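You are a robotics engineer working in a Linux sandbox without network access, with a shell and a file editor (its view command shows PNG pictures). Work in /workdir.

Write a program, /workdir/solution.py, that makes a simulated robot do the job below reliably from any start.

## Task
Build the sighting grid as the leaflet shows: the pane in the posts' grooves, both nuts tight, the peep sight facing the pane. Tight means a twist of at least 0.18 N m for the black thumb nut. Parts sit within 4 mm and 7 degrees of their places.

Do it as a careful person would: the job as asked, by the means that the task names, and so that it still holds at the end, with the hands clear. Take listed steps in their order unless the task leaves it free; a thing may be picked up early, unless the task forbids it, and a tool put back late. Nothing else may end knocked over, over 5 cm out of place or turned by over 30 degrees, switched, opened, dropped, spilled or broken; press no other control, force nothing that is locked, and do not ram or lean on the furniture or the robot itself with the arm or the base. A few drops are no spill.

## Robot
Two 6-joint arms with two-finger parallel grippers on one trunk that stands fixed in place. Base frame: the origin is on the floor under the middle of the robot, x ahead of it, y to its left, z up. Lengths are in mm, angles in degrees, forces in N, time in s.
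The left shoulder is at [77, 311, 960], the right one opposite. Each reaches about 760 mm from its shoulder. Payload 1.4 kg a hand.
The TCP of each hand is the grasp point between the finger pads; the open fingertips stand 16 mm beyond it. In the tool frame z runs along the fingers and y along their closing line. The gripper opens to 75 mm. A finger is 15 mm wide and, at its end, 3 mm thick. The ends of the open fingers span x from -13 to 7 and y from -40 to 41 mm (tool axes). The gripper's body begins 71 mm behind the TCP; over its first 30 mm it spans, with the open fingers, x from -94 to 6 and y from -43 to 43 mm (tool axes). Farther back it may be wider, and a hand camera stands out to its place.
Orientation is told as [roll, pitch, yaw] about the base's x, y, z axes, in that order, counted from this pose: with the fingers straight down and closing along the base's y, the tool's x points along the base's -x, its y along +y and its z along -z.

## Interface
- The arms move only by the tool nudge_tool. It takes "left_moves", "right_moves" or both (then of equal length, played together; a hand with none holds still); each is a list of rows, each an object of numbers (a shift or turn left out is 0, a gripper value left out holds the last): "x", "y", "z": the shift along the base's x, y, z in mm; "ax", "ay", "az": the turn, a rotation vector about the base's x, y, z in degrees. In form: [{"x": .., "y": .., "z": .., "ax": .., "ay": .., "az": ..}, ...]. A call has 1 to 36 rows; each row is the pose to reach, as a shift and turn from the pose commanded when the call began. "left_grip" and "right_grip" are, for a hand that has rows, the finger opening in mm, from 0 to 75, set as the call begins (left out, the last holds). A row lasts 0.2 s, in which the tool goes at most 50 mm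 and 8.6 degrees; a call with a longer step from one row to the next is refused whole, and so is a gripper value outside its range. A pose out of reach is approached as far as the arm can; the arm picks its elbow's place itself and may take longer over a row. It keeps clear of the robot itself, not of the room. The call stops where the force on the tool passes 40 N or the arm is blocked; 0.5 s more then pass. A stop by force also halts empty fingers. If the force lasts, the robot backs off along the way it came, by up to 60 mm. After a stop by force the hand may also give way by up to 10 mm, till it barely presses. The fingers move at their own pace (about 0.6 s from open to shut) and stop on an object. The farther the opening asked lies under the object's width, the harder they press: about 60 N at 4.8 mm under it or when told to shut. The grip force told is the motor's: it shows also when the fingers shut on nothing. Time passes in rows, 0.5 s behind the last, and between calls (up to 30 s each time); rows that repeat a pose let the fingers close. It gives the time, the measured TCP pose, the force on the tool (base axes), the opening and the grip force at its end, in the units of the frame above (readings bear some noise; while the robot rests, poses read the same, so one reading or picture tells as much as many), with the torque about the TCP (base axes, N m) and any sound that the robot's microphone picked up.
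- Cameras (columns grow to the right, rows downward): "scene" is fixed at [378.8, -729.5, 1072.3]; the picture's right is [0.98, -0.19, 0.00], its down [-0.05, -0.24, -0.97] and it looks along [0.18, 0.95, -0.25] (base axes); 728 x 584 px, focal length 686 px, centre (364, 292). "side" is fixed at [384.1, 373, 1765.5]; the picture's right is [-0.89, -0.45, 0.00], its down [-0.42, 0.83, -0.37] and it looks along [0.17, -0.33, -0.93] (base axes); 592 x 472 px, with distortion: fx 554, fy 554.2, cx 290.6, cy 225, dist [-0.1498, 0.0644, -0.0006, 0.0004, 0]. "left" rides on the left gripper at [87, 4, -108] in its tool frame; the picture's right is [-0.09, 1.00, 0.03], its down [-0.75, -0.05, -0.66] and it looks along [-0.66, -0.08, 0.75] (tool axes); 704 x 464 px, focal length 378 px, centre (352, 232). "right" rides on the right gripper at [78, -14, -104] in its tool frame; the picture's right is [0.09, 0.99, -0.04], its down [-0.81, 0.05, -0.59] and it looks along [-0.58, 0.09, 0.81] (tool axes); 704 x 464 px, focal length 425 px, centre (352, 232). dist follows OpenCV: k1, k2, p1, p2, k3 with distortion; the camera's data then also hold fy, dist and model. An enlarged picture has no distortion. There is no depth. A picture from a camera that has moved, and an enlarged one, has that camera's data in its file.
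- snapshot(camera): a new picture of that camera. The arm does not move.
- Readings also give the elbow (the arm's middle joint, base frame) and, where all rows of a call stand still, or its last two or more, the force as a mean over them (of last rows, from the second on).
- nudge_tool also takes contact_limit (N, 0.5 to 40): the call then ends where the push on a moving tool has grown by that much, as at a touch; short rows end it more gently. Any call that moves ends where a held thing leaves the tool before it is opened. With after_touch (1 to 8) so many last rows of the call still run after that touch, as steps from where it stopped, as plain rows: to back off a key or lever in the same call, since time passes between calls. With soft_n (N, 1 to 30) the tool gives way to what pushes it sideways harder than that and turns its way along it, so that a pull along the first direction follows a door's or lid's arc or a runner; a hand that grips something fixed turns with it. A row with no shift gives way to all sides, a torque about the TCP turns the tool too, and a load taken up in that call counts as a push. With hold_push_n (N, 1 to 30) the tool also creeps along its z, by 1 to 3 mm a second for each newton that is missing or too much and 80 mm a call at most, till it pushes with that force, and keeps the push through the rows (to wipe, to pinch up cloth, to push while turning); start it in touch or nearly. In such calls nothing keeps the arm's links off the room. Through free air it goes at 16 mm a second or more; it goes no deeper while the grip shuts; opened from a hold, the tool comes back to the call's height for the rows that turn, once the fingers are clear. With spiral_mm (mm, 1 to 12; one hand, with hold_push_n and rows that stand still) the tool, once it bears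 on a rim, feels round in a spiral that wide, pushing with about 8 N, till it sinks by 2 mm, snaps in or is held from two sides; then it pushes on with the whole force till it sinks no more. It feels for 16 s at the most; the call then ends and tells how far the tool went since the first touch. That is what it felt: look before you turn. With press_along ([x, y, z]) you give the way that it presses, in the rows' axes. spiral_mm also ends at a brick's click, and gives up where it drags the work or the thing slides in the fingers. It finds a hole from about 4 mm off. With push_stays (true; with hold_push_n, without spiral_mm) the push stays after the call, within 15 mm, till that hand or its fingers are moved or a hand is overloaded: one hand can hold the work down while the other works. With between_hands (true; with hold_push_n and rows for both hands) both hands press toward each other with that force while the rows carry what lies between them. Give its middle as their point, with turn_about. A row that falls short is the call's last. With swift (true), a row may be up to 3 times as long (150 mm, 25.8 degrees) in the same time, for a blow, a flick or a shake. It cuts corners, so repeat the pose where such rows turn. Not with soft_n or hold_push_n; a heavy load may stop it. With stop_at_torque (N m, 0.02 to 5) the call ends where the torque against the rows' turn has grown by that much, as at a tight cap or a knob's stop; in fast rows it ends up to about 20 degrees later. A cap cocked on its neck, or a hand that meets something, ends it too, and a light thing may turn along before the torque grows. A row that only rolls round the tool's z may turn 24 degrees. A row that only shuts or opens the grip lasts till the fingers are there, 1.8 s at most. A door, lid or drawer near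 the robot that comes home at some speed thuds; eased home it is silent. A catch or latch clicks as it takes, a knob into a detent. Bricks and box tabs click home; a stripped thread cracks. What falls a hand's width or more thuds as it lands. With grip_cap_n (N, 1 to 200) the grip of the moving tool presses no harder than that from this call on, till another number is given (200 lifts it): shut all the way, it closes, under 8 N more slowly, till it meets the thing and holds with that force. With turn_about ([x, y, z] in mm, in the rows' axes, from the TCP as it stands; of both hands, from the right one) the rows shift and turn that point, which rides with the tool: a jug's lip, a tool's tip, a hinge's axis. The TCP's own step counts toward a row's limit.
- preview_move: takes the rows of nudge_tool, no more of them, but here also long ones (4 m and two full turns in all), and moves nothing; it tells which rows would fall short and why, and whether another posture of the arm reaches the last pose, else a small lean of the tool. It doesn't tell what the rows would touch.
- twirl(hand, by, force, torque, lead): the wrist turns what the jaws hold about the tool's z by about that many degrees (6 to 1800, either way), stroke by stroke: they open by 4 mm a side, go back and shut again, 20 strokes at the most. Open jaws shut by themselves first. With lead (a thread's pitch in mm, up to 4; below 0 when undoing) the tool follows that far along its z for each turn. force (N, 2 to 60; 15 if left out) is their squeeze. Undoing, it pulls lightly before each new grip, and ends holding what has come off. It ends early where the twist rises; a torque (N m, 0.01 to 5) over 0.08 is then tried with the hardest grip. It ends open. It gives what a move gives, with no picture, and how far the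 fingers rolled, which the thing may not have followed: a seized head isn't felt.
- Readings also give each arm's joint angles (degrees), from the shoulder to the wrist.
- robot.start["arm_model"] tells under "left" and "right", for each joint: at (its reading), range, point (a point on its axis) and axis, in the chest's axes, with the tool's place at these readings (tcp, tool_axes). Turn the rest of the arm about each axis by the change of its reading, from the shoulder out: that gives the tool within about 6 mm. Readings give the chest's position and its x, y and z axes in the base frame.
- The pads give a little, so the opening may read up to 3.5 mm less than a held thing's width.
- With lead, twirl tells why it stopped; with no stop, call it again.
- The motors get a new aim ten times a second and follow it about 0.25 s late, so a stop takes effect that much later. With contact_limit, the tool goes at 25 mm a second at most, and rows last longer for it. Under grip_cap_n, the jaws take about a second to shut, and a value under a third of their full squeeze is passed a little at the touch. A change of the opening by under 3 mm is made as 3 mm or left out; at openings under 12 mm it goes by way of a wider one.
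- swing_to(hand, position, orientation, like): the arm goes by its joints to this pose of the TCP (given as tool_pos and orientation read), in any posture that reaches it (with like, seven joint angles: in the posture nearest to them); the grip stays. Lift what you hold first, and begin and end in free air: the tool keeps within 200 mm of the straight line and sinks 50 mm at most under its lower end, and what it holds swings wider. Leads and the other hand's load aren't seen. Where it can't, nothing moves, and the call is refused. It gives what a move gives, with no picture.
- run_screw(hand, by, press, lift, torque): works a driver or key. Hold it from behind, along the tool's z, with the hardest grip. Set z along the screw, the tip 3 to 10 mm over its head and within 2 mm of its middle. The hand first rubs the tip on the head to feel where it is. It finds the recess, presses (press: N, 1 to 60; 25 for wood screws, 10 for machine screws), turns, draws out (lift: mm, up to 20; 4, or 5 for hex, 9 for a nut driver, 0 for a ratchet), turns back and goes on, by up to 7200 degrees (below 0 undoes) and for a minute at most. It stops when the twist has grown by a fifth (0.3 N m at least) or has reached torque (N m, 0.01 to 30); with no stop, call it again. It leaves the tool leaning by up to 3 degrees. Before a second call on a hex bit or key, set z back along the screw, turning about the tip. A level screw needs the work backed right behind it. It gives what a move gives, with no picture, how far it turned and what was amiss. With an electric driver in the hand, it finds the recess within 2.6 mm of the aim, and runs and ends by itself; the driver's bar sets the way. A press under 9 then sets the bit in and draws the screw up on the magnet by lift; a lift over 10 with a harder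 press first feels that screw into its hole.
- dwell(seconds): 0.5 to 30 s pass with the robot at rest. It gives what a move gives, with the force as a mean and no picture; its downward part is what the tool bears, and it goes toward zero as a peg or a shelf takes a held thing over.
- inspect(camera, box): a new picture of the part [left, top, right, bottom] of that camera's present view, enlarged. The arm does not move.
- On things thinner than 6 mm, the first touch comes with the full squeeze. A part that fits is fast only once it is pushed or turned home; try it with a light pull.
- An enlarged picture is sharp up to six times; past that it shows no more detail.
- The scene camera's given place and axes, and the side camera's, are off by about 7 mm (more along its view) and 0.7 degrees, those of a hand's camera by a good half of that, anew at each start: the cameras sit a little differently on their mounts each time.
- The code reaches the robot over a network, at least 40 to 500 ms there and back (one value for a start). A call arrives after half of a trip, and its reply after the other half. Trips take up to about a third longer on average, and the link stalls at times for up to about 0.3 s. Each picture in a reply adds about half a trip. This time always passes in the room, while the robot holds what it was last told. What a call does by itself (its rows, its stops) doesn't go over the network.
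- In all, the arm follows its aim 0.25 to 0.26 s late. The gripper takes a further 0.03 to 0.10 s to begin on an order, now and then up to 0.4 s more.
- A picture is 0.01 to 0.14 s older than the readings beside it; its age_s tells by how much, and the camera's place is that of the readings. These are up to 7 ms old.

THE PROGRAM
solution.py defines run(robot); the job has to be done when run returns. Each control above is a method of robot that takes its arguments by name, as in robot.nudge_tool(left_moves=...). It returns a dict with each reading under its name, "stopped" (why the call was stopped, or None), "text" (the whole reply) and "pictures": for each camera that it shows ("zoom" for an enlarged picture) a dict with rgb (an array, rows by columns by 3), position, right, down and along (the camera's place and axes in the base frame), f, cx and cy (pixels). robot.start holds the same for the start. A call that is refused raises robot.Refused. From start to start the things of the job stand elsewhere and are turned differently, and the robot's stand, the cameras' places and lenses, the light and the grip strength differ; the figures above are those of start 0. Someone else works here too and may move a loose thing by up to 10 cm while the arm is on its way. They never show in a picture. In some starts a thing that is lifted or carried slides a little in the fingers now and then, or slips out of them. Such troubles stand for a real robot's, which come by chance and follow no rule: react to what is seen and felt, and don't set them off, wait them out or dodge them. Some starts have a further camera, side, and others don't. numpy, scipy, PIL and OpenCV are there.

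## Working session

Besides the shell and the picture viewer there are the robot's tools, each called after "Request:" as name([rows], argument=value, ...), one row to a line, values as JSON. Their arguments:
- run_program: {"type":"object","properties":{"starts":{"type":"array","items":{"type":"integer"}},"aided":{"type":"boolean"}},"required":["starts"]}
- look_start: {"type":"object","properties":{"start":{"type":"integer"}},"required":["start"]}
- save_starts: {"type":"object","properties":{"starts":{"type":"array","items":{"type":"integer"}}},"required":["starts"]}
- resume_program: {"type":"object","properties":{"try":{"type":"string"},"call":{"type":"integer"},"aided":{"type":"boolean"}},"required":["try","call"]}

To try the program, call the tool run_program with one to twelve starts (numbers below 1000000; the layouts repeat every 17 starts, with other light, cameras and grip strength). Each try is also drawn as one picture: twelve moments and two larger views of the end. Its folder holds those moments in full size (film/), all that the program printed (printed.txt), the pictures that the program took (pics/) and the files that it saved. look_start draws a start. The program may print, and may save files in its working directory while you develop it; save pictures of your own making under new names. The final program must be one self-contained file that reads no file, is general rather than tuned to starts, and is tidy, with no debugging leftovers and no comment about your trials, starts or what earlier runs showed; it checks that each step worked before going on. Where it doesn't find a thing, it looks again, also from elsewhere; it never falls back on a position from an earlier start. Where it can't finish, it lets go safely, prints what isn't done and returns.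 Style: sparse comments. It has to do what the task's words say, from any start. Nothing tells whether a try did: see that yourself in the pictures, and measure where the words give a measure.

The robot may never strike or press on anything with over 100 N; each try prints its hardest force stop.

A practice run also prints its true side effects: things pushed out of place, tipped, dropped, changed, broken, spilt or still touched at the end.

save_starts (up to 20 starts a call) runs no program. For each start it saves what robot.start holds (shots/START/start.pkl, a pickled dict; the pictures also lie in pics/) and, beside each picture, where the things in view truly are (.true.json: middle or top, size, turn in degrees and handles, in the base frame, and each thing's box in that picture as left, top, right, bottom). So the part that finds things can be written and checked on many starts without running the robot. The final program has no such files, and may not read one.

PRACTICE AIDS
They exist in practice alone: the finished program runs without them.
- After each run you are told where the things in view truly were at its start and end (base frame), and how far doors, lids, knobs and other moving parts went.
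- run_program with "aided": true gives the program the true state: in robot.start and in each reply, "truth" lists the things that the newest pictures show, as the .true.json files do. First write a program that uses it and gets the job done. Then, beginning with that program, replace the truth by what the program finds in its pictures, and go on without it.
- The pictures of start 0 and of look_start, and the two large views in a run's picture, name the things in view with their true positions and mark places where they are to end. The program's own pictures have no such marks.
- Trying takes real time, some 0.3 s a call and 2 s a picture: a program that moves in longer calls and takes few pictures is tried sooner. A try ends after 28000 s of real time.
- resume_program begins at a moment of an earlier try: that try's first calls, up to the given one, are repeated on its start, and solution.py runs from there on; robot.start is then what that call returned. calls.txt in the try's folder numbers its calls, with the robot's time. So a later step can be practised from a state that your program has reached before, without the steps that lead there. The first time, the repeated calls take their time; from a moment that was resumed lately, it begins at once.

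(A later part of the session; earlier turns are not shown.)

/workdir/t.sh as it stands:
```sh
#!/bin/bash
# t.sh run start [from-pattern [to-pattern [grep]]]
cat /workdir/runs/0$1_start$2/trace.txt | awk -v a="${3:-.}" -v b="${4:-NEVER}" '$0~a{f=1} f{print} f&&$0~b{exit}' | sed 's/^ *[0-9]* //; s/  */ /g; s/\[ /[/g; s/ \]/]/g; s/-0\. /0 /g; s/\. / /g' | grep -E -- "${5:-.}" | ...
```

Request:
run_program(starts=[1005,1006,1007,1008,1009,1010,1011,1012,1013,1014,1015,1016], aided=true)

```text
start 1005: the program ran to its end; ended at 1239 s after 616 calls; force stops 0; side effects: none; picture: runs/042_start1005/film.png
truly, at the start (base frame, mm): grid frame base middle [411.0, 34.0, 749.0], turned -90.0 degrees; grooved post middle [462.0, -119.0, 821.0], turned -168.0 degrees; grooved post middle [405.0, -144.0, 821.0], turned -66.0 degrees; grid pane middle [473.0, 188.0, 796.0], turned 169.0 degrees; top rail middle [239.0, 134.0, 746.0], turned -82.0 degrees; sight stem middle [457.0, 285.0, 765.0], turned 122.0 degrees; peep sight middle [227.0, 264.0, 760.0], turned -80.0 degrees; black thumb nut middle [242.0, -100.0, 746.0], turned 42.0 degrees; black thumb nut middle [229.0, -42.0, 746.0], turned -146.0 degrees; post holder middle [405.0, -144.0, 749.0], turned 114.0 degrees; pane holder middle [473.0, 186.0, 750.0], turned 79.0 degrees; thick thumb middle [375.0, 384.0, 766.0], turned -134.0 degrees; brass column middle [423.0, -297.0, 815.0], turned -39.0 degrees; wooden palm middle [420.0, 417.0, 786.0], turned -69.0 degrees; column holder middle [423.0, -297.0, 752.0], turned -39.0 degrees; prism arm middle [261.0, -343.0, 753.0], turned -78.0 degrees
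truly, at the end (base frame, mm): grid frame base middle [411.0, 34.0, 749.0], turned -90.0 degrees; grooved post middle [459.0, 107.0, 822.0], turned -92.0 degrees; grooved post middle [459.0, -40.0, 822.0], turned 87.0 degrees; grid pane middle [459.0, 34.0, 814.0], turned 90.0 degrees; top rail middle [459.0, 33.0, 878.0], turned -89.0 degrees; sight stem middle [359.0, 34.0, 771.0], turned 90.0 degrees; peep sight middle [359.0, 34.0, 808.0], turned -91.0 degrees; black thumb nut middle [459.0, 107.0, 893.0], turned 103.0 degrees; black thumb nut middle [459.0, -40.0, 893.0], turned 124.0 degrees; thick thumb middle [375.0, 384.0, 766.0], turned -134.0 degrees; wooden palm middle [420.0, 417.0, 786.0], turned -69.0 degrees; prism arm middle [261.0, -343.0, 753.0], turned -78.0 degrees; lucida board middle [341.0, -533.0, 766.0], turned -68.0 degrees; brass column middle [423.0, -297.0, 815.0], turned -39.0 degrees; wrist stand middle [386.0, 599.0, 769.0], turned -97.0 degrees; column holder middle [423.0, -297.0, 752.0], turned -39.0 degrees
The sighting grid is built and both nuts are tight. clock 1239

start 1006: the program ran to its end; ended at 1748 s after 890 calls; force stops 0; side effects: none; picture: runs/042_start1006/film.png
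truly, at the start (base frame, mm): grid frame base middle [370.0, 143.0, 744.0], turned -89.0 degrees; grooved post middle [469.0, -97.0, 816.0], turned -126.0 degrees; grooved post middle [419.0, -60.0, 816.0], turned 66.0 degrees; grid pane middle [330.0, 298.0, 791.0], turned 176.0 degrees; top rail middle [218.0, 142.0, 741.0], turned -85.0 degrees; sight stem middle [369.0, 355.0, 760.0], turned 40.0 degrees; peep sight middle [223.0, 341.0, 755.0], turned 115.0 degrees; black thumb nut middle [175.0, 119.0, 741.0], turned 167.0 degrees; black thumb nut middle [266.0, -72.0, 741.0], turned 112.0 degrees; post holder middle [419.0, -60.0, 744.0], turned 54.0 degrees; pane holder middle [330.0, 296.0, 745.0], turned 86.0 degrees; brass column middle [409.0, -214.0, 810.0], turned -58.0 degrees; wooden palm middle [402.0, 452.0, 781.0], turned -91.0 degrees; column holder middle [409.0, -214.0, 747.0], turned -58.0 degrees; prism arm middle [233.0, -255.0, 748.0], turned -51.0 degrees; leaflet middle [632.0, 204.0, 866.0], turned -76.0 degrees
truly, at the end (base frame, mm): grid frame base middle [379.0, 150.0, 744.0], turned -99.0 degrees; grooved post middle [438.0, 215.0, 817.0], turned -101.0 degrees; grooved post middle [416.0, 70.0, 817.0], turned 80.0 degrees; grid pane middle [427.0, 143.0, 810.0], turned 81.0 degrees; top rail middle [427.0, 142.0, 873.0], turned -98.0 degrees; sight stem middle [369.0, 355.0, 760.0], turned 40.0 degrees; peep sight middle [223.0, 341.0, 755.0], turned 115.0 degrees; black thumb nut middle [416.0, 70.0, 890.0], turned -178.0 degrees; black thumb nut middle [438.0, 216.0, 888.0], turned 163.0 degrees; wooden palm middle [402.0, 452.0, 781.0], turned -91.0 degrees; thick thumb middle [355.0, 527.0, 761.0], turned -102.0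 degrees; lucida board middle [380.0, -442.0, 761.0], turned -68.0 degrees; pane holder middle [330.0, 296.0, 745.0], turned 86.0 degrees; prism arm middle [233.0, -255.0, 748.0], turned -51.0 degrees; brass column middle [409.0, -214.0, 810.0], turned -58.0 degrees; column holder middle [409.0, -214.0, 747.0], turned -58.0 degrees
Setback: the rail is not where it was.
Setback: the nut did not follow the fingers.
Setback: the nut isn't seen in the fingers.
Setback: the nut doesn't get tight.
Setback: the nut doesn't get tight.
Setback: the nut doesn't get tight.
Setback: the nut doesn't get tight.
Not done: tightening the nut on stud 2, and the steps after that. clock 1748

start 1007: the program ran to its end; ended at 1618 s after 724 calls; force stops 0; side effects: none; picture: runs/042_start1007/film.png
truly, at the start (base frame, mm): grid frame base middle [542.0, -91.0, 749.0], turned -104.0 degrees; grooved post middle [464.0, 97.0, 821.0], turned 82.0 degrees; grooved post middle [526.0, 88.0, 821.0], turned -86.0 degrees; grid pane middle [447.0, -271.0, 796.0], turned 4.0 degrees; top rail middle [346.0, -53.0, 746.0], turned -127.0 degrees; sight stem middle [369.0, 63.0, 765.0], turned 169.0 degrees; peep sight middle [319.0, 110.0, 760.0], turned -149.0 degrees; black thumb nut middle [455.0, -385.0, 746.0], turned -87.0 degrees; black thumb nut middle [381.0, -178.0, 746.0], turned -159.0 degrees; pane holder middle [447.0, -269.0, 750.0], turned -86.0 degrees; post holder middle [526.0, 88.0, 749.0], turned -98.0 degrees; prism arm middle [374.0, -430.0, 753.0], turned -125.0 degrees; thick thumb middle [505.0, 304.0, 766.0], turned -126.0 degrees; brass column middle [565.0, -436.0, 815.0], turned -96.0 degrees; wooden palm middle [578.0,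 305.0, 786.0], turned -121.0 degrees; column holder middle [565.0, -436.0, 752.0], turned -96.0 degrees
truly, at the end (base frame, mm): grid frame base middle [542.0, -91.0, 749.0], turned -105.0 degrees; grooved post middle [570.0, -174.0, 822.0], turned 73.0 degrees; grooved post middle [607.0, -31.0, 822.0], turned -107.0 degrees; grid pane middle [589.0, -102.0, 814.0], turned 75.0 degrees; top rail middle [587.0, -103.0, 878.0], turned -105.0 degrees; sight stem middle [492.0, -77.0, 771.0], turned 74.0 degrees; peep sight middle [492.0, -77.0, 808.0], turned -107.0 degrees; black thumb nut middle [570.0, -174.0, 893.0], turned -27.0 degrees; black thumb nut middle [607.0, -31.0, 893.0], turned -172.0 degrees; prism arm middle [374.0, -430.0, 753.0], turned -125.0 degrees; pane holder middle [446.0, -269.0, 750.0], turned -86.0 degrees; thick thumb middle [505.0, 304.0, 766.0], turned -126.0 degrees; brass column middle [565.0, -436.0, 815.0], turned -96.0 degrees; wrist stand middle [532.0, 405.0, 769.0], turned -86.0 degrees; lucida board middle [459.0, -647.0, 766.0], turned -82.0 degrees; long finger joint middle [558.0, 574.0, 774.0], turned -104.0 degrees
Setback: the nut is not where it was.
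The sighting grid is built and both nuts are tight. clock 1618

start 1008: the program ran to its end; ended at 1523 s after 835 calls; force stops 0; side effects: none; picture: runs/042_start1008/film.png
truly, at the start (base frame, mm): grid frame base middle [484.0, -19.0, 744.0], turned 84.0 degrees; grooved post middle [432.0, 143.0, 816.0], turned -167.0 degrees; grooved post middle [494.0, 144.0, 816.0], turned -167.0 degrees; grid pane middle [561.0, -221.0, 791.0], turned -34.0 degrees; top rail middle [362.0, -21.0, 741.0], turned -97.0 degrees; sight stem middle [289.0, 165.0, 760.0], turned 36.0 degrees; peep sight middle [503.0, 199.0, 755.0], turned 19.0 degrees; black thumb nut middle [353.0, -212.0, 741.0], turned 76.0 degrees; black thumb nut middle [390.0, -290.0, 741.0], turned -73.0 degrees; thick thumb middle [404.0, 292.0, 761.0], turned -134.0 degrees; long finger joint middle [470.0, 676.0, 769.0], turned -110.0 degrees; brass column middle [523.0, -348.0, 810.0], turned -137.0 degrees; wooden palm middle [524.0, 296.0, 781.0], turned -134.0 degrees; wrist stand middle [563.0, 526.0, 764.0], turned -139.0 degrees; pane holder middle [562.0, -220.0, 745.0], turned -124.0 degrees; prism arm middle [317.0, -436.0, 748.0], turned -43.0 degrees
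truly, at the end (base frame, mm): grid frame base middle [484.0, -19.0, 744.0], turned 84.0 degrees; grooved post middle [428.0, -88.0, 817.0], turned 82.0 degrees; grooved post middle [445.0, 60.0, 817.0], turned -99.0 degrees; grid pane middle [436.0, -14.0, 809.0], turned 84.0 degrees; top rail middle [436.0, -14.0, 873.0], turned -97.0 degrees; sight stem middle [536.0, -25.0, 766.0], turned -7.0 degrees; peep sight middle [536.0, -25.0, 803.0], turned 81.0 degrees; black thumb nut middle [428.0, -88.0, 888.0], turned 72.0 degrees; black thumb nut middle [445.0, 60.0, 888.0], turned -25.0 degrees; prism arm middle [317.0, -436.0, 748.0], turned -43.0 degrees; thick thumb middle [404.0, 292.0, 761.0], turned -134.0 degrees; brass column middle [523.0, -348.0, 810.0], turned -137.0 degrees; lucida board middle [452.0, -594.0, 761.0], turned -56.0 degrees; column holder middle [523.0, -348.0, 747.0], turned -137.0 degrees; wooden palm middle [524.0, 296.0, 781.0], turned -134.0 degrees; long finger joint middle [470.0, 676.0, 769.0], turned -110.0 degrees
The sighting grid is built and both nuts are tight. clock 1522

start 1009: the program ran to its end; ended at 1439 s after 673 calls; force stops 0; side effects: none; picture: runs/042_start1009/film.png
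truly, at the start (base frame, mm): grid frame base middle [551.0, 4.0, 751.0], turned -106.0 degrees; grooved post middle [429.0, -218.0, 823.0], turned 168.0 degrees; grooved post middle [485.0, -243.0, 823.0], turned 66.0 degrees; grid pane middle [535.0, 181.0, 798.0], turned -5.0 degrees; top rail middle [424.0, -57.0, 748.0], turned -101.0 degrees; sight stem middle [327.0, 117.0, 767.0], turned 70.0 degrees; peep sight middle [508.0, 260.0, 762.0], turned -132.0 degrees; black thumb nut middle [316.0, -94.0, 748.0], turned 119.0 degrees; black thumb nut middle [314.0, -235.0, 748.0], turned 85.0 degrees; pane holder middle [535.0, 183.0, 752.0], turned -95.0 degrees; post holder middle [485.0, -243.0, 751.0], turned -114.0 degrees; prism arm middle [348.0, -376.0, 755.0], turned -76.0 degrees; thick thumb middle [449.0, 408.0, 768.0], turned -36.0 degrees; brass column middle [547.0, -405.0, 817.0], turned -108.0 degrees; wooden palm middle [583.0, 389.0, 788.0], turned -80.0 degrees; column holder middle [547.0, -405.0, 754.0], turned -108.0 degrees
truly, at the end (base frame, mm): grid frame base middle [551.0, 3.0, 751.0], turned -107.0 degrees; grooved post middle [618.0, 61.0, 824.0], turned -107.0 degrees; grooved post middle [576.0, -81.0, 824.0], turned 70.0 degrees; grid pane middle [598.0, -10.0, 816.0], turned 74.0 degrees; top rail middle [597.0, -11.0, 880.0], turned -107.0 degrees; sight stem middle [502.0, 18.0, 773.0], turned 73.0 degrees; peep sight middle [502.0, 18.0, 810.0], turned -107.0 degrees; black thumb nut middle [618.0, 61.0, 895.0], turned 141.0 degrees; black thumb nut middle [576.0, -81.0, 895.0], turned 12.0 degrees; prism arm middle [348.0, -376.0, 755.0], turned -76.0 degrees; thick thumb middle [449.0, 408.0, 768.0], turned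 -36.0 degrees; brass column middle [547.0, -405.0, 817.0], turned -108.0 degrees; lucida board middle [461.0, -578.0, 768.0], turned -51.0 degrees; column holder middle [547.0, -405.0, 754.0], turned -108.0 degrees; post holder middle [483.0, -242.0, 751.0], turned -114.0 degrees; wooden palm middle [583.0, 389.0, 788.0], turned -80.0 degrees
The sighting grid is built and both nuts are tight. clock 1438

start 1010: the program ran to its end; ended at 1229 s after 593 calls; force stops 0; side effects: none; picture: runs/042_start1010/film.png
truly, at the start (base frame, mm): grid frame base middle [396.0, 36.0, 759.0], turned -88.0 degrees; grooved post middle [296.0, 198.0, 831.0], turned 118.0 degrees; grooved post middle [351.0, 227.0, 831.0], turned 128.0 degrees; grid pane middle [369.0, -145.0, 806.0], turned 18.0 degrees; top rail middle [227.0, -53.0, 756.0], turned -92.0 degrees; sight stem middle [502.0, -51.0, 775.0], turned -175.0 degrees; peep sight middle [237.0, 108.0, 770.0], turned -130.0 degrees; black thumb nut middle [281.0, -18.0, 756.0], turned -54.0 degrees; black thumb nut middle [509.0, -119.0, 756.0], turned 70.0 degrees; post holder middle [351.0, 227.0, 759.0], turned -62.0 degrees; prism arm middle [240.0, -384.0, 763.0], turned -23.0 degrees; brass column middle [429.0, -377.0, 825.0], turned -101.0 degrees; thick thumb middle [332.0, 343.0, 776.0], turned -38.0 degrees; column holder middle [429.0, -377.0, 762.0], turned -101.0 degrees; wooden palm middle [464.0, 356.0, 796.0], turned -59.0 degrees; lucida board middle [412.0, -565.0, 776.0], turned -85.0 degrees
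truly, at the end (base frame, mm): grid frame base middle [396.0, 36.0, 759.0], turned -88.0 degrees; grooved post middle [442.0, 112.0, 832.0], turned -90.0 degrees; grooved post middle [447.0, -36.0, 832.0], turned 89.0 degrees; grid pane middle [444.0, 38.0, 824.0], turned 92.0 degrees; top rail middle [445.0, 38.0, 888.0], turned -88.0 degrees; sight stem middle [345.0, 35.0, 781.0], turned 1.0 degrees; peep sight middle [345.0, 35.0, 818.0], turned -89.0 degrees; black thumb nut middle [442.0, 112.0, 903.0], turned -20.0 degrees; black thumb nut middle [447.0, -36.0, 903.0], turned 43.0 degrees; brass column middle [429.0, -377.0, 825.0], turned -101.0 degrees; prism arm middle [240.0, -384.0, 763.0], turned -23.0 degrees; thick thumb middle [332.0, 343.0, 776.0], turned -38.0 degrees; wrist stand middle [357.0, 575.0, 779.0], turned -117.0 degrees; column holder middle [429.0, -377.0, 762.0], turned -101.0 degrees; lucida board middle [412.0, -565.0, 776.0], turned -85.0 degrees; wooden palm middle [464.0, 356.0, 796.0], turned -59.0 degrees
The sighting grid is built and both nuts are tight. clock 1228

start 1011: the program ran to its end; ended at 1547 s after 618 calls; force stops 0; side effects: none; picture: runs/042_start1011/film.png
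truly, at the start (base frame, mm): grid frame base middle [435.0, 157.0, 753.0], turned -69.0 degrees; grooved post middle [307.0, 272.0, 825.0], turned 39.0 degrees; grooved post middle [356.0, 310.0, 825.0], turned 140.0 degrees; grid pane middle [512.0, -34.0, 800.0], turned 14.0 degrees; top rail middle [342.0, -89.0, 750.0], turned -88.0 degrees; sight stem middle [556.0, 451.0, 769.0], turned 173.0 degrees; peep sight middle [582.0, 232.0, 764.0], turned 8.0 degrees; black thumb nut middle [408.0, -76.0, 750.0], turned 164.0 degrees; black thumb nut middle [323.0, 41.0, 750.0], turned 74.0 degrees; post holder middle [356.0, 310.0, 753.0], turned -52.0 degrees; prism arm middle [395.0, -283.0, 757.0], turned -68.0 degrees; brass column middle [519.0, -178.0, 819.0], turned -28.0 degrees; thick thumb middle [305.0, 540.0, 770.0], turned -103.0 degrees; lucida board middle [595.0, -389.0, 770.0], turned -63.0 degrees; column holder middle [519.0, -178.0, 756.0], turned -28.0 degrees; wooden palm middle [525.0, 541.0, 790.0], turned -87.0 degrees
truly, at the end (base frame, mm): grid frame base middle [435.0, 157.0, 753.0], turned -69.0 degrees; grooved post middle [454.0, 243.0, 826.0], turned -71.0 degrees; grooved post middle [506.0, 106.0, 826.0], turned 109.0 degrees; grid pane middle [480.0, 175.0, 818.0], turned -69.0 degrees; top rail middle [480.0, 175.0, 882.0], turned -68.0 degrees; sight stem middle [386.0, 139.0, 775.0], turned 111.0 degrees; peep sight middle [386.0, 139.0, 812.0], turned -66.0 degrees; black thumb nut middle [506.0, 106.0, 897.0], turned 143.0 degrees; black thumb nut middle [454.0, 243.0, 897.0], turned 94.0 degrees; thick thumb middle [305.0, 540.0, 770.0], turned -103.0 degrees; post holder middle [355.0, 311.0, 753.0], turned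 -52.0 degrees; prism arm middle [395.0, -283.0, 757.0], turned -68.0 degrees; wooden palm middle [525.0, 541.0, 790.0], turned -88.0 degrees; wrist stand middle [442.0, 685.0, 773.0], turned -95.0 degrees; brass column middle [519.0, -178.0, 819.0], turned -28.0 degrees; lucida board middle [595.0, -389.0, 770.0], turned -63.0 degrees
The sighting grid is built and both nuts are tight. clock 1546

start 1012: the program ran to its end; ended at 1456 s after 663 calls; force stops 0; side effects: none; picture: runs/042_start1012/film.png
truly, at the start (base frame, mm): grid frame base middle [476.0, -81.0, 751.0], turned -106.0 degrees; grooved post middle [432.0, 87.0, 823.0], turned -95.0 degrees; grooved post middle [492.0, 71.0, 823.0], turned 173.0 degrees; grid pane middle [540.0, -270.0, 798.0], turned 7.0 degrees; top rail middle [339.0, 108.0, 748.0], turned -102.0 degrees; sight stem middle [636.0, -76.0, 767.0], turned 64.0 degrees; peep sight middle [697.0, 195.0, 762.0], turned 11.0 degrees; black thumb nut middle [379.0, -325.0, 748.0], turned 143.0 degrees; black thumb nut middle [398.0, -233.0, 748.0], turned -34.0 degrees; post holder middle [492.0, 71.0, 751.0], turned -105.0 degrees; thick thumb middle [476.0, 329.0, 768.0], turned -71.0 degrees; pane holder middle [539.0, -268.0, 752.0], turned -83.0 degrees; prism arm middle [381.0, -400.0, 755.0], turned -138.0 degrees; brass column middle [551.0, -390.0, 817.0], turned -62.0 degrees; wooden palm middle [592.0, 349.0, 788.0], turned -151.0 degrees; column holder middle [551.0, -390.0, 754.0], turned -62.0 degrees
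truly, at the end (base frame, mm): grid frame base middle [476.0, -81.0, 751.0], turned -106.0 degrees; grooved post middle [543.0, -24.0, 824.0], turned -108.0 degrees; grooved post middle [502.0, -165.0, 824.0], turned 71.0 degrees; grid pane middle [522.0, -94.0, 816.0], turned 74.0 degrees; top rail middle [523.0, -95.0, 880.0], turned -106.0 degrees; sight stem middle [427.0, -67.0, 773.0], turned 74.0 degrees; peep sight middle [427.0, -67.0, 810.0], turned -106.0 degrees; black thumb nut middle [502.0, -165.0, 895.0], turned 113.0 degrees; black thumb nut middle [543.0, -24.0, 895.0], turned -54.0 degrees; prism arm middle [381.0, -400.0, 755.0], turned -138.0 degrees; brass column middle [551.0, -390.0, 817.0], turned -62.0 degrees; thick thumb middle [476.0, 329.0, 768.0], turned -71.0 degrees; lucida board middle [437.0, -621.0, 768.0], turned -80.0 degrees; column holder middle [551.0, -390.0, 754.0], turned -62.0 degrees; wrist stand middle [538.0, 475.0, 771.0], turned -69.0 degrees; long finger joint middle [539.0, 593.0, 776.0], turned -99.0 degrees
The sighting grid is built and both nuts are tight. clock 1456

start 1013: the program ran to its end; ended at 2072 s after 814 calls; force stops 0; side effects: none; picture: runs/042_start1013/film.png
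truly, at the start (base frame, mm): grid frame base middle [457.0, -3.0, 757.0], turned -95.0 degrees; grooved post middle [486.0, -189.0, 829.0], turned -65.0 degrees; grooved post middle [427.0, -207.0, 829.0], turned -80.0 degrees; grid pane middle [490.0, 176.0, 804.0], turned 169.0 degrees; top rail middle [326.0, -8.0, 754.0], turned -101.0 degrees; sight stem middle [390.0, 237.0, 773.0], turned 176.0 degrees; peep sight middle [574.0, 46.0, 768.0], turned 22.0 degrees; black thumb nut middle [267.0, -18.0, 754.0], turned 97.0 degrees; black thumb nut middle [314.0, -124.0, 754.0], turned -87.0 degrees; post holder middle [427.0, -207.0, 757.0], turned 107.0 degrees; brass column middle [430.0, -356.0, 823.0], turned -74.0 degrees; prism arm middle [313.0, -395.0, 761.0], turned -102.0 degrees; column holder middle [430.0, -356.0, 760.0], turned -74.0 degrees; pane holder middle [490.0, 174.0, 758.0], turned 79.0 degrees; wooden palm middle [476.0, 350.0, 794.0], turned -93.0 degrees
truly, at the end (base frame, mm): grid frame base middle [457.0, -3.0, 757.0], turned -95.0 degrees; grooved post middle [498.0, -80.0, 830.0], turned 82.0 degrees; grooved post middle [510.0, 67.0, 830.0], turned -97.0 degrees; grid pane middle [504.0, -7.0, 822.0], turned 86.0 degrees; top rail middle [504.0, -7.0, 886.0], turned -94.0 degrees; sight stem middle [390.0, 237.0, 773.0], turned 176.0 degrees; peep sight middle [275.0, 41.0, 768.0], turned 59.0 degrees; black thumb nut middle [510.0, 67.0, 901.0], turned 163.0 degrees; black thumb nut middle [498.0, -80.0, 901.0], turned -160.0 degrees; prism arm middle [313.0, -395.0, 761.0], turned -102.0 degrees; thick thumb middle [387.0, 438.0, 774.0], turned -131.0 degrees; brass column middle [430.0, -356.0, 823.0], turned -74.0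 degrees; column holder middle [430.0, -356.0, 760.0], turned -74.0 degrees; wooden palm middle [476.0, 350.0, 794.0], turned -93.0 degrees; wrist stand middle [423.0, 582.0, 777.0], turned -34.0 degrees; lucida board middle [460.0, -572.0, 774.0], turned -70.0 degrees
Setback: the stem is not where it was.
Setback: the stem is not where it was.
Setback: the stem is not where it was.
Setback: the stem is not where it was.
Setback: the stem is not where it was.
Setback: the stem is not where it was.
Setback: the stem is not where it was.
Not done: putting the stem in the base, and the steps after that. clock 2071

start 1014: the program ran to its end; ended at 1590 s after 737 calls; force stops 0; side effects: none; picture: runs/042_start1014/film.png
truly, at the start (base frame, mm): grid frame base middle [493.0, -19.0, 743.0], turned -77.0 degrees; grooved post middle [474.0, 144.0, 815.0], turned -86.0 degrees; grooved post middle [533.0, 161.0, 815.0], turned 106.0 degrees; grid pane middle [606.0, -209.0, 790.0], turned -22.0 degrees; top rail middle [337.0, 241.0, 740.0], turned 105.0 degrees; sight stem middle [523.0, 263.0, 759.0], turned -81.0 degrees; peep sight middle [435.0, -187.0, 754.0], turned 134.0 degrees; black thumb nut middle [654.0, 1.0, 740.0], turned -119.0 degrees; black thumb nut middle [494.0, -241.0, 740.0], turned 45.0 degrees; long finger joint middle [416.0, 643.0, 768.0], turned -79.0 degrees; prism arm middle [397.0, -429.0, 747.0], turned -106.0 degrees; wooden palm middle [489.0, 399.0, 780.0], turned -88.0 degrees; peg board middle [437.0, 677.0, 742.0], turned -79.0 degrees; wrist stand middle [527.0, 556.0, 763.0], turned -139.0 degrees; thick thumb middle [440.0, 331.0, 760.0], turned -45.0 degrees; lucida board middle [539.0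, -540.0, 760.0], turned -78.0 degrees
truly, at the end (base frame, mm): grid frame base middle [493.0, -19.0, 743.0], turned -78.0 degrees; grooved post middle [525.0, 64.0, 816.0], turned -80.0 degrees; grooved post middle [556.0, -81.0, 816.0], turned 100.0 degrees; grid pane middle [540.0, -8.0, 808.0], turned -78.0 degrees; top rail middle [539.0, -9.0, 872.0], turned 102.0 degrees; sight stem middle [442.0, -30.0, 765.0], turned -168.0 degrees; peep sight middle [442.0, -31.0, 802.0], turned 102.0 degrees; black thumb nut middle [525.0, 64.0, 887.0], turned -96.0 degrees; black thumb nut middle [556.0, -81.0, 887.0], turned 29.0 degrees; prism arm middle [397.0, -429.0, 747.0], turned -106.0 degrees; thick thumb middle [440.0, 331.0, 760.0], turned -45.0 degrees; wooden palm middle [489.0, 399.0, 780.0], turned -88.0 degrees; long finger joint middle [416.0, 643.0, 768.0], turned -79.0 degrees; brass column middle [557.0, -300.0, 809.0], turned -110.0 degrees; lucida board middle [539.0, -540.0, 760.0], turned -78.0 degrees; wrist stand middle [527.0, 556.0, 763.0], turned -139.0 degrees
The sighting grid is built and both nuts are tight. clock 1589

start 1015: the program did not end by itself; ended at 55 s after 28 calls; force stops 0; side effects: none; picture: runs/042_start1015/film.png
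truly, at the start (base frame, mm): grid frame base middle [403.0, -57.0, 751.0], turned -91.0 degrees; grooved post middle [343.0, -262.0, 823.0], turned -66.0 degrees; grooved post middle [404.0, -249.0, 823.0], turned -175.0 degrees; grid pane middle [363.0, 111.0, 798.0], turned -15.0 degrees; top rail middle [520.0, -83.0, 748.0], turned -95.0 degrees; sight stem middle [295.0, 41.0, 767.0], turned -37.0 degrees; peep sight middle [305.0, 244.0, 762.0], turned -150.0 degrees; black thumb nut middle [226.0, -166.0, 748.0], turned -51.0 degrees; black thumb nut middle [271.0, -81.0, 748.0], turned 158.0 degrees; pane holder middle [364.0, 113.0, 752.0], turned -105.0 degrees; wooden palm middle [446.0, 261.0, 788.0], turned -79.0 degrees; thick thumb middle [348.0, 296.0, 768.0], turned -77.0 degrees; post holder middle [404.0, -249.0, 751.0], turned -78.0 degrees; brass column middle [465.0, -357.0, 817.0], turned -36.0 degrees; column holder middle [465.0, -357.0, 754.0], turned -36.0 degrees; prism arm middle [268.0, -410.0, 755.0], turned -116.0 degrees
truly, at the end (base frame, mm): grid frame base middle [403.0, -57.0, 751.0], turned -91.0 degrees; grooved post middle [343.0, -262.0, 823.0], turned -66.0 degrees; grooved post middle [404.0, -249.0, 823.0], turned -175.0 degrees; grid pane middle [363.0, 111.0, 798.0], turned -15.0 degrees; top rail middle [520.0, -83.0, 748.0], turned -95.0 degrees; sight stem middle [295.0, 41.0, 767.0], turned -37.0 degrees; peep sight middle [305.0, 244.0, 762.0], turned -150.0 degrees; black thumb nut middle [226.0, -166.0, 748.0], turned -51.0 degrees; black thumb nut middle [271.0, -81.0, 748.0], turned 158.0 degrees; wrist stand middle [359.0, 513.0, 771.0], turned -48.0 degrees; brass column middle [465.0, -357.0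, 817.0], turned -36.0 degrees; prism arm middle [268.0, -410.0, 755.0], turned -116.0 degrees; lucida board middle [374.0, -627.0, 768.0], turned -88.0 degrees; thick thumb middle [348.0, 296.0, 768.0], turned -77.0 degrees; column holder middle [465.0, -357.0, 754.0], turned -36.0 degrees; long fingertip middle [504.0, 641.0, 777.0], turned -101.0 degrees

start 1016: the program ran to its end; ended at 1280 s after 664 calls; force stops 0; side effects: none; picture: runs/042_start1016/film.png
truly, at the start (base frame, mm): grid frame base middle [480.0, 27.0, 758.0], turned -92.0 degrees; grooved post middle [375.0, 255.0, 829.0], turned -179.0 degrees; grooved post middle [437.0, 253.0, 829.0], turned -173.0 degrees; grid pane middle [560.0, -140.0, 805.0], turned 4.0 degrees; top rail middle [296.0, -158.0, 754.0], turned 86.0 degrees; sight stem middle [483.0, 192.0, 773.0], turned 160.0 degrees; peep sight middle [288.0, 121.0, 769.0], turned -64.0 degrees; black thumb nut middle [294.0, 207.0, 755.0], turned -142.0 degrees; black thumb nut middle [595.0, 30.0, 755.0], turned 95.0 degrees; thick thumb middle [351.0, 429.0, 775.0], turned -148.0 degrees; brass column middle [467.0, -284.0, 824.0], turned -135.0 degrees; prism arm middle [362.0, -313.0, 761.0], turned -26.0 degrees; column holder middle [467.0, -284.0, 761.0], turned -135.0 degrees; wrist stand middle [485.0, 558.0, 778.0], turned -46.0 degrees; pane holder middle [560.0, -138.0, 759.0], turned -86.0 degrees; long finger joint middle [425.0, 756.0, 782.0], turned -96.0 degrees
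truly, at the end (base frame, mm): grid frame base middle [481.0, 27.0, 758.0], turned -92.0 degrees; grooved post middle [531.0, 99.0, 830.0], turned -94.0 degrees; grooved post middle [526.0, -49.0, 830.0], turned 85.0 degrees; grid pane middle [529.0, 25.0, 823.0], turned 88.0 degrees; top rail middle [528.0, 26.0, 886.0], turned 88.0 degrees; sight stem middle [429.0, 29.0, 779.0], turned 178.0 degrees; peep sight middle [429.0, 29.0, 817.0], turned -93.0 degrees; black thumb nut middle [526.0, -49.0, 902.0], turned 148.0 degrees; black thumb nut middle [531.0, 99.0, 902.0], turned 66.0 degrees; thick thumb middle [351.0, 429.0, 775.0], turned -148.0 degrees; prism arm middle [362.0, -313.0, 761.0], turned -26.0 degrees; brass column middle [467.0, -284.0, 824.0], turned -135.0 degrees; lucida board middle [462.0, -528.0, 775.0], turned -90.0 degrees; column holder middle [467.0, -284.0, 761.0], turned -135.0 degrees; wrist stand middle [485.0, 558.0, 778.0], turned -46.0 degrees; post holder middle [436.0, 253.0, 757.0], turned -91.0 degrees
The sighting grid is built and both nuts are tight. clock 1279
```

```bash
cd /workdir; cat runs/042_start1015/printed.txt | tail; tail -8 runs/042_start1015/trace.txt | cut -c1-200; tail -3 runs/042_start1015/calls.txt | cut -c1-200; ls runs/042_start1015; dmesg 2>/dev/null | tail -5; free -m
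```

```text
   74   fit 21 base ri:121/0.74 [ 0.3  0.1  0.  -0.   0.   0. ]
   74   fit 22 base le:77/0.51 [-0.3  0.2  0.4  0.   0.   0. ]
   75   fit 23 base ri:44/0.37 [-0.4  0.2  0.   0.  -0.  -0. ]
   75   fit 24 base le:18/0.51 [-0.  -0.1 -0.1 -0.   0.   0. ]
   76   fit 25 base sc:163/0.60 si:128/0.81 le:194/0.68 le:198/0.69 le:175/0.66 le:151/0.57 le:78/0.51 le:17/0.53 ri:159/0.69 ri:170/0.63 ri:210/0.38 ri:121/0.73 ri:130/0.39 ri:44/0.32 [ 0.3  0.2 -1.3
   76 confirm base 0.66
   91   fit 26 older sc:116/0.58 si:78/0.42 le:63/0.76 le:85/0.59 le:83/0.50 le:130/0.60 le:95/0.57 le:45/0.42 ri:96/0.60 ri:78/0.43 ri:69/0.58 ri:84/0.38 ri:46/0.63 [-4.6  2.1 -1.2  0.   0.   0.7]
   91 guess pane holder [361. 114. 748.] 0 74 0.6
26 51.3 s snapshot
27 54.3 s nudge_tool
28 54.4 s snapshot
calls.txt
dump
film
film.png
fit001_left_0.jpg
fit002_right_0.jpg
fit003_right_0.jpg
fit004_right_0.jpg
fit005_side_0.jpg
fit006_right_0.jpg
fit007_left_0.jpg
fit008_right_0.jpg
fit010_left_0.jpg
fit013_left_0.jpg
fit014_left_0.jpg
fit016_scene_0.jpg
fit019_right_0.jpg
fit022_left_0.jpg
fit023_right_0.jpg
fit024_left_0.jpg
glides.pkl
pics
printed.txt
solution.py
trace.txt
truth.txt
               total        used        free      shared  buff/cache   available
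Mem:            3984         334        3689          13         168        3650
Swap:              0           0           0
```

```bash
cd /workdir && ./t.sh 42 1013 . NEVER 'SURVEY|SETBACK|=====|guess stem|confirm stem' | cut -c1-170 | head -70
```

```text
guess stem [326 -596 769.] 0 87 0.09
guess stem [330 -596 769.] 0 0 0.08
guess stem [330 -600 769.] 0 10 0.13
guess stem [326 -604 769.] 0 76 0.13
guess stem [326 -600 769.] 0 54 0.13
guess stem [326 -596 769.] 0 21 0.09
guess stem [326 -596 769.] 0 32 0.1
guess stem [326 -596 769.] 0 43 0.11
guess stem [328 -619 752.] 90 168 0.41
guess stem [329 -618 752.] 90 171 0.37
guess stem [330 -618 752.] 90 -161 0.3
guess stem [328 -616 752.] 90 -7 0.29
SURVEY [] base 5/0 0 1 1 1 1 1 1 0 1 859 2
===== peep sight on the table right 1.2 tilt 40 clock 61.5
===== post in socket 1 right 0.6 tilt 55 clock 110.8
===== post in socket 2 right 0.6 tilt 34 clock 206.4
===== pane in the grooves left 2.5 tilt 59 clock 287.3
===== rail on the posts right 1.0 tilt 45 clock 455.9
===== nut on stud 1 left 0.6 tilt 44 clock 547.3
===== screw left tilt 45 arc 140 clock 631.4
===== nut on stud 2 right 0.6 tilt 44 clock 957.1
===== screw right tilt 35 arc 150 clock 1068.8
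===== stem on the table right 6.7 tilt 30 clock 1380.5
SETBACK the stem is not where it was
confirm stem 0.32
SURVEY [] base 4/0 0 1 2 2 1 1 3 2 2 860 1
===== stem on the table right 7.5 tilt 7 clock 1468.8
SETBACK the stem is not where it was
confirm stem 0.36
SURVEY [] base 4/0 0 1 2 2 1 2 3 2 2 859 1
===== stem on the table right 8.2 tilt -45 clock 1567.0
SETBACK the stem is not where it was
confirm stem 0.38
SURVEY [] base 4/0 0 1 2 2 1 2 3 2 2 860 1
===== stem on the table right 8.7 tilt 22 clock 1665.8
SETBACK the stem is not where it was
confirm stem 0.41
SURVEY [] base 5/0 0 1 2 2 1 2 3 2 2 861 1
===== stem on the table right 9.2 tilt -15 clock 1762.8
SETBACK the stem is not where it was
confirm stem 0.38
SURVEY [] base 5/0 0 1 2 2 1 2 3 2 2 861 1
===== stem on the table right 7.8 tilt -45 clock 1859.3
SETBACK the stem is not where it was
confirm stem 0.39
SURVEY [] base 5/0 0 1 2 2 1 2 3 2 2 862 1
===== stem on the table right 10.5 tilt 0 clock 1956.9
SETBACK the stem is not where it was
confirm stem 0.4
SURVEY [] base 5/0 0 1 2 2 1 2 2 2 2 862 1
```

```bash
cd /workdir && ./t.sh 42 1006 . NEVER 'SURVEY|SETBACK|=====|TOWED|RESULT|stroke|nudge' | cut -c1-150 | awk '{print}' | head -120; grep -n 'nut\|base' runs/042_start1006/truth.txt | cut -c1-110 | tail -50
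```

```text
SURVEY [] base 4/0 0 1 1 1 1 1 1 1 0 1 1
===== rail on the base right 3.3 tilt 40 clock 53.4
SETBACK the rail is not where it was
SURVEY [] base 4/0 0 1 1 1 1 1 1 0 1 1 1
===== rail on the base left 1.6 tilt -10 clock 157.0
RESULT rail [-0.25 2.73 0.06 0 0 0.11] [0.13 0.13]
===== tow nut left [-0.04 -6.1 17.37] [-0.38 -0.64 -0.66] [36.98 -36.98 0.] [171.51 114.89 733.23] -7.891278502867371 [208.49 77.91 733.23] -7.8912785
SETBACK the nut did not follow the fingers
SURVEY [] base 5/0 0 1 1 1 1 1 1 1 2 1 6
===== post in socket 1 left 0.4 tilt 35 clock 307.6
RESULT post [0.41 0.43 0.83 0.19 0.05 0.13] [0.86 0.81]
===== post in socket 2 left 0.2 tilt 44 clock 378.1
RESULT post [0.97 -0.38 0.57 -0.03 0.09 -0.12] [0.66 0.65]
===== pane in the grooves left 0.3 tilt 20 clock 431.4
RESULT pane [-0.89 0.65 0.3 0.03 0.27 0.17] [0.26 0.34]
===== rail on the posts left 0.7 tilt 25 clock 498.0
RESULT rail [0.75 0.52 0.59 0.1 -0.29 0.21] [0.47 0.71]
===== nut on stud 1 left 0.5 tilt 45 clock 553.7
RESULT nut [-0.03 0.77 0.04 -0.57 -0.28 0.4] [0.01 0.01]
===== screw left tilt 0 arc 235 clock 609.2
 stroke False 6.5 25.1 [0.02, 0.01, 0.02]
 stroke False 5.7 24.8 [0.03, 0.06, 0.03]
 stroke False 4.6 25.1 [-0.02, 0.05, 0.03]
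 stroke False 3.8 25.1 [0.02, 0.01, 0.02]
 stroke False 3.1 24.8 [0.0, -0.01, 0.01]
 stroke False 2.4 25.1 [0.01, 0.05, 0.02]
 stroke False 2.0 25.1 [0.02, 0.04, 0.06]
 stroke False 1.3 24.8 [-0.02, 0.09, 0.01]
 stroke False 0.6 25.1 [0.02, 0.05, 0.05]
 stroke True -0.1 24.4 [0.0, 0.0, -0.01]
 nudge 0 0.05 [-0.08, -0.07, 0.06] 0.1
 nudge 9 0.41 [-0.15, 0.01, 0.41] 45.9
 nudge 9 0.25 [-0.14, 0.05, 0.26] 45.7
===== nut on the table right 9.7 tilt -22 clock 836.4
RESULT nut [-2.23 0.45 0.08 0 0 0.79] [-1.42 -1.42]
===== nut on stud 2 right 2.1 tilt 82 clock 910.6
SETBACK the nut isn't seen in the fingers
SURVEY [] base 4/0 0 1 1 1 1 1 1 1 2 1 8
===== nut on stud 2 right 0.2 tilt 82 clock 964.6
RESULT nut [0.55 -0.53 -4.73 0 -0.1 0.78] [-4.78 -4.78]
===== screw left tilt 0 arc 230 clock 987.5
 stroke False 1.7 25.1 [-0.01, 0.06, 0.03]
 stroke False 0.8 24.8 [-0.01, 0.01, 0.05]
 stroke False -0.0 25.1 [0.01, -0.05, 0.02]
 stroke False -0.6 24.8 [-0.02, 0.0, -0.01]
 nudge 0 0.01 [-0.08, -0.04, 0.02] 0.1
 nudge 9 0.08 [-0.01, 0.04, 0.09] 46.4
 nudge 9 0.1 [0.01, -0.05, 0.1] 47.6
 nudge 9 0.09 [-0.03, 0.04, 0.1] 46.7
 nudge 9 0.11 [-0.01, 0.12, 0.12] 47.4
 stroke False -1.7 25.1 [-0.04, -0.02, 0.08]
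 nudge 0 0.08 [-0.08, -0.05, 0.08] 0.1
 nudge 9 0.12 [-0.07, 0.11, 0.12] 47.8
 nudge 9 0.11 [-0.1, -0.08, 0.12] 47.4
 nudge 9 0.13 [-0.07, -0.07, 0.14] 47.8
 nudge 9 0.09 [-0.1, 0.02, 0.09] 47.2
 stroke True -2.2 25.4 [-0.06, -0.07, 0.2]
 nudge 0 0.07 [0.01, -0.03, 0.08] 0.1
 nudge 9 0.1 [0.08, 0.17, 0.1] 46.9
 nudge 9 0.08 [0.0, 0.07, 0.09] 47.3
 nudge 9 0.1 [-0.18, -0.05, 0.11] 47.9
 nudge 9 0.09 [-0.12, 0.03, 0.1] 47.5
SETBACK the nut doesn't get tight
SURVEY [] base 4/0 0 1 1 1 0 2 1 1 0 1 6
===== screw left tilt 0 arc 230 clock 1312.7
 stroke True -2.5 24.8 [0.02, -0.03, 0.12]
 nudge 0 0.05 [-0.04, 0.04, 0.07] 0.1
 nudge 9 0.06 [-0.01, -0.04, 0.07] 47.8
 nudge 9 0.09 [-0.06, 0.04, 0.1] 47.4
 nudge 9 0.06 [-0.15, 0.0, 0.08] 47.1
 nudge 9 0.08 [-0.06, -0.03, 0.09] 46.4
SETBACK the nut doesn't get tight
SURVEY [] base 4/0 0 0 2 1 1 2 1 1 1 0 6
===== screw left tilt 0 arc 230 clock 1445.8
 stroke True -2.8 25.1 [-0.01, -0.09, 0.08]
 nudge 0 0.06 [0.0, -0.01, 0.07] 0.1
 nudge 9 0.07 [-0.04, -0.03, 0.08] 47.3
 nudge 9 0.14 [-0.01, 0.08, 0.14] 47.5
 nudge 9 0.11 [-0.2, 0.07, 0.13] 48.4
 nudge 9 0.09 [-0.02, 0.0, 0.09] 47.1
SETBACK the nut doesn't get tight
SURVEY [] base 3/0 0 4 2 1 1 2 0 4 5 0 6
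===== screw left tilt 0 arc 230 clock 1577.8
 stroke True -2.8 24.8 [0.06, -0.02, 0.08]
 nudge 0 0.03 [-0.05, -0.03, 0.05] 0.1
 nudge 9 0.06 [0.09, 0.07, 0.07] 46.2
 nudge 9 0.07 [-0.1, 0.07, 0.08] 46.4
 nudge 9 0.08 [-0.07, 0.01, 0.09] 47.9
 nudge 9 0.08 [-0.07, 0.04, 0.09] 48.1
SETBACK the nut doesn't get tight
SURVEY [] base 5/0 0 0 2 1 1 1 1 1 1 0 5
1:2  grid frame base [370.0, 143.0, 744.0] -89.0 0
8:2  black thumb nut [175.0, 119.0, 741.0] 167.0 0
9:2  black thumb nut [266.0, -72.0, 741.0] 112.0 0
16:155  black thumb nut [193.0, 111.0, 747.0] 40.0 90
39:286  black thumb nut [267.0, -73.0, 758.0] 112.0 0
40:289  black thumb nut [417.0, 218.0, 918.0] -167.0 1
41:293  black thumb nut [415.0, 218.0, 906.0] -167.0 0
42:295  black thumb nut [416.0, 218.0, 904.0] -167.0 0
43:297  black thumb nut [416.0, 218.0, 894.0] -167.0 0
44:305  black thumb nut [416.0, 218.0, 892.0] -5.0 0
45:308  black thumb nut [416.0, 218.0, 890.0] 27.0 0
46:311  black thumb nut [416.0, 218.0, 888.0] -175.0 0
47:321  black thumb nut [191.0, 109.0, 760.0] -143.0 90
48:327  black thumb nut [298.0, -226.0, 761.0] 25.0 89
49:334  black thumb nut [296.0, -227.0, 747.0] 30.0 90
50:342  black thumb nut [294.0, -228.0, 761.0] 30.0 90
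51:348  black thumb nut [261.0, -446.0, 1015.0] 95.0 98
52:357  black thumb nut [417.0, 73.0, 925.0] -130.0 179
53:366  black thumb nut [418.0, 69.0, 910.0] -130.0 180
54:373  black thumb nut [419.0, 71.0, 908.0] -130.0 179
55:380  black thumb nut [418.0, 70.0, 896.0] -130.0 179
56:385  black thumb nut [419.0, 70.0, 894.0] -130.0 180
57:392  black thumb nut [419.0, 71.0, 892.0] 49.0 180
58:406  grid frame base [374.0, 146.0, 744.0] -93.0 0
63:406  black thumb nut [428.0, 70.0, 892.0] 68.0 176
64:406  black thumb nut [432.0, 218.0, 889.0] 170.0 2
68:407  black thumb nut [426.0, 218.0, 888.0] 168.0 0
70:408  black thumb nut [418.0, 70.0, 891.0] 54.0 180
71:428  grid frame base [377.0, 148.0, 744.0] -96.0 0
75:428  black thumb nut [433.0, 217.0, 888.0] 166.0 0
77:450  black thumb nut [416.0, 69.0, 891.0] -56.0 180
78:472  grid frame base [379.0, 150.0, 744.0] -99.0 0
81:472  black thumb nut [438.0, 215.0, 888.0] 163.0 0
83:476  black thumb nut [415.0, 70.0, 890.0] -164.0 180
```

```bash
cd /workdir && ./t.sh 42 1006 'FREE 2' 'SURVEY' 'guess|confirm nut' | cut -c1-150 | head -40; ./t.sh 42 1006 '===== nut on the table' '===== screw' 'fit.* nut|load|RESULT|opening|in hand|SETBACK|=====|guess' | cut -c1-150 | head -70; grep -n 'fit [0-9]* all' runs/042_start1006/trace.txt | awk '{print $4}' | tr '\n' ' ' | cut -c1-600
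```

```text
guess nut [191 106 742.] 0 -20 0.25
guess nut [189 98 742.] 180 11 0.21
guess nut [192 105 747.] 90 -124 0.32
guess nut [193 102 747.] 90 -139 0.41
guess nut [193 105 747.] 90 -108 0.31
guess nut [193 102 747.] 90 -139 0.4
confirm nut 0.68
===== nut on the table right 9.7 tilt -22 clock 836.4
 fit 317 all right base 0.52 pane 1.00 nut 0.32
 fit 319 nut ri:51/0.39 [0 0 0 0 0 -0.1]
 fit 320 nut ri:63/0.35 [0 0 0 0 0 -0.]
 fit 321 nut ri:63/0.36 sc:109/0.17 si:73/0.37 [-0.1 0.6 0 0 0 -1.2]
opening 24.8 23.6
 fit 322 nut ri:61/0.35 sc:85/0.16 si:49/0.39 [-1.2 0.6 0.2 0.5 0.5 -0.4]
 load 0 0 0.3
 fit 323 nut ri:44/0.39 sc:85/0.29 si:47/0.16 [-1.5 -0.1 -0.2 -1.4 -1.1 1.1]
 load 0 0.25 0.25
 fit 324 nut ri:58/0.31 sc:85/0.33 si:50/0.29 [-1.5 0.9 1.5 1.2 0.9 0.4]
 load 3 0.15 0.24
 fit 325 nut ri:66/0.30 sc:84/0.01 si:51/0.42 [-0.4 1.5 7.2 -1.1 -1 -0.1]
 load 11 0.15 0.13
 fit 326 nut ri:46/0.26 sc:83/0.29 si:43/0.16 [-0.7 1.7 20.9 -2 -0.6 1.8]
 load 20 0.15 0.14
 fit 327 nut ri:46/0.42 sc:106/0.04 si:18/0.27 [2 -4.6 1.2 -3.5 -2.3 1.3]
 load 29 0.15 0.07
in hand [-0.44 -0.06 5.04 -0.23 0.28 0.3] 24.8
 fit 329 nut ri:64/0.32 [-0.1 -0.1 -0.1 -0.2 0 -0.5]
 load 0 0 0.28
 fit 330 nut ri:44/0.27 [-0.9 1.1 -0.1 1.5 1.1 -0.2]
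 load 0 0.25 0.19
 fit 331 nut ri:45/0.15 [0 0 0 0 0 0.]
 load 3 0.15 0.06
 fit 332 nut ri:44/0.33 [-1.2 2.4 1.3 2.6 1.5 -0.4]
 load 11 0.15 0.15
 fit 333 nut ri:50/0.35 [-0.7 2.7 -3.3 9.8 4.6 0.4]
 load 20 0.15 0.04
 fit 334 nut ri:52/0.31 [-2.4 6.6 -3.8 -3 -3.4 0.2]
 load 29 0.15 0.17
 fit 335 nut ri:55/0.44 sc:101/0.34 si:36/0.01 [-2.2 0.4 0.1 0 0 0.8]
guess nut [292 -227 747.] 89 30 0.31
 fit 336 nut ri:55/0.09 sc:94/0.06 si:29/0.01 [0 0 0 0 0 0.]
guess nut [292 -229 747.] 89 29 0.09
RESULT nut [-2.23 0.45 0.08 0 0 0.79] [-1.42 -1.42]
===== nut on stud 2 right 2.1 tilt 82 clock 910.6
 fit 337 all right nut 0.29
 fit 338 all right nut 0.22
 fit 340 nut ri:53/0.31 [0 0 0 0 0 0.]
 fit 341 nut ri:52/0.31 sc:97/0.11 si:66/0.31 [-1 -0.8 0 0 0 0.4]
 fit 342 nut ri:73/0.36 [0 0 0 0 0 -0.1]
opening 24.8 20.3
 fit 343 nut ri:59/0.04 sc:68/0.26 si:46/0.19 [0.2 0.1 -0.6 0.9 0.5 -0.3]
 load 0 0 0.18
 fit 344 nut ri:57/0.07 sc:67/0.10 si:46/0.15 [0 0 0 0 0 0.]
 load 0 0.25 0.11
 fit 345 nut ri:57/0.03 sc:67/0.26 si:46/0.14 [0.2 0 2.4 0.9 0.5 -0.2]
 load 3 0.15 0.11
 fit 346 nut ri:56/0.00 sc:66/0.00 si:45/0.02 [0 0 0 0 0 0.]
 load 11 0.15 -0.04
 fit 347 nut ri:57/0.03 sc:70/0.00 si:47/0.26 [4.1 -6.1 3.4 3 1.7 -0.4]
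 load 20 0.15 -0.01
 fit 348 nut ri:59/0.00 sc:97/0.00 si:45/0.00 [0 0 0 0 0 0.]
 load 29 0.15 -0.07
SETBACK the nut isn't seen in the fingers
 fit 350 all left base 0.81 lder 0.60 lder 0.60 post 0.62 post 0.39 pane 0.48 nut 0.59 stem 0.62 rail 0.76
 fit 351 all left base 0.57 lder 0.82 lder 0.54 post 0.40 pane 0.59 nut 0.55 stem 0.64 ight 0.68 rail 0.57
 fit 352 all left base 0.73 lder 0.68 post 0.58 post 0.53 pane 0.45 nut 0.63 rail 0.71
 fit 353 all side base 0.69 lder 0.59 lder 0.58 post 0.35 post 0.53 pane 0.71 nut 0.63 stem 0.55 ight 0.57 rail 0.57
 fit 354 all scene base 0.70 lder 0.69 lder 0.72 post 0.60 post 0.30 nut 0.56 stem 0.50 ight 0.66 rail 0.61
 fit 355 all left base 0.76 lder 0.48 nut 0.52 rail 0.70
 fit 357 all scene base 0.69 lder 0.72 lder 0.72 post 0.62 post 0.31 nut 0.54 stem 0.50 ight 0.66 rail 0.62 base 0.69 lder 0.58 lder 0.60 post 0.36 po
===== nut on stud 2 right 0.2 tilt 82 clock 964.6
 fit 359 all right post 0.47 post 0.57 pane 0.68 nut 0.55 rail 0.62
 fit 361 nut ri:58/0.23 sc:86/0.27 si:40/0.10 le:82/0.32 [0.9 1.5 1.4 -1.3 0.2 0.]
 load 0 0 0.26
 fit 362 nut ri:58/0.13 sc:86/0.20 si:38/0.34 le:78/0.36 [1.3 2.3 1.6 -0.5 -0.3 0.4]
 load 0 0.25 0.27
 fit 363 nut ri:59/0.06 sc:87/0.20 si:41/0.35 le:85/0.36 [1.4 2.3 4.6 -0.6 -0.1 0.4]
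32 33 34 35 36 37 38 39 40 41 42 43 44 45 46 91 92 93 94 95 96 97 98 99 100 101 102 103 104 105 106 111 112 113 114 115 116 117 118 119 120 121 122 123 124 125 128 129 130 131 132 133 134 135 136 137 138 139 140 141 142 143 148 152 161 162 163 164 165 166 167 168 169 170 171 172 173 174 175 182 183 184 185 186 187 188 189 190 191 192 193 194 195 196 197 204 205 216 222 223 237 243 244 260 266 267 283 290 291 302 303 304 305 306 307 308 309 310 311 312 313 314 315 316 317 328 337 338 349 350 351 352 353 354 355 356 357 358 359 389 390 391 392 393 394 395 396 397 398 399 400 401 402 403 404 405 
```

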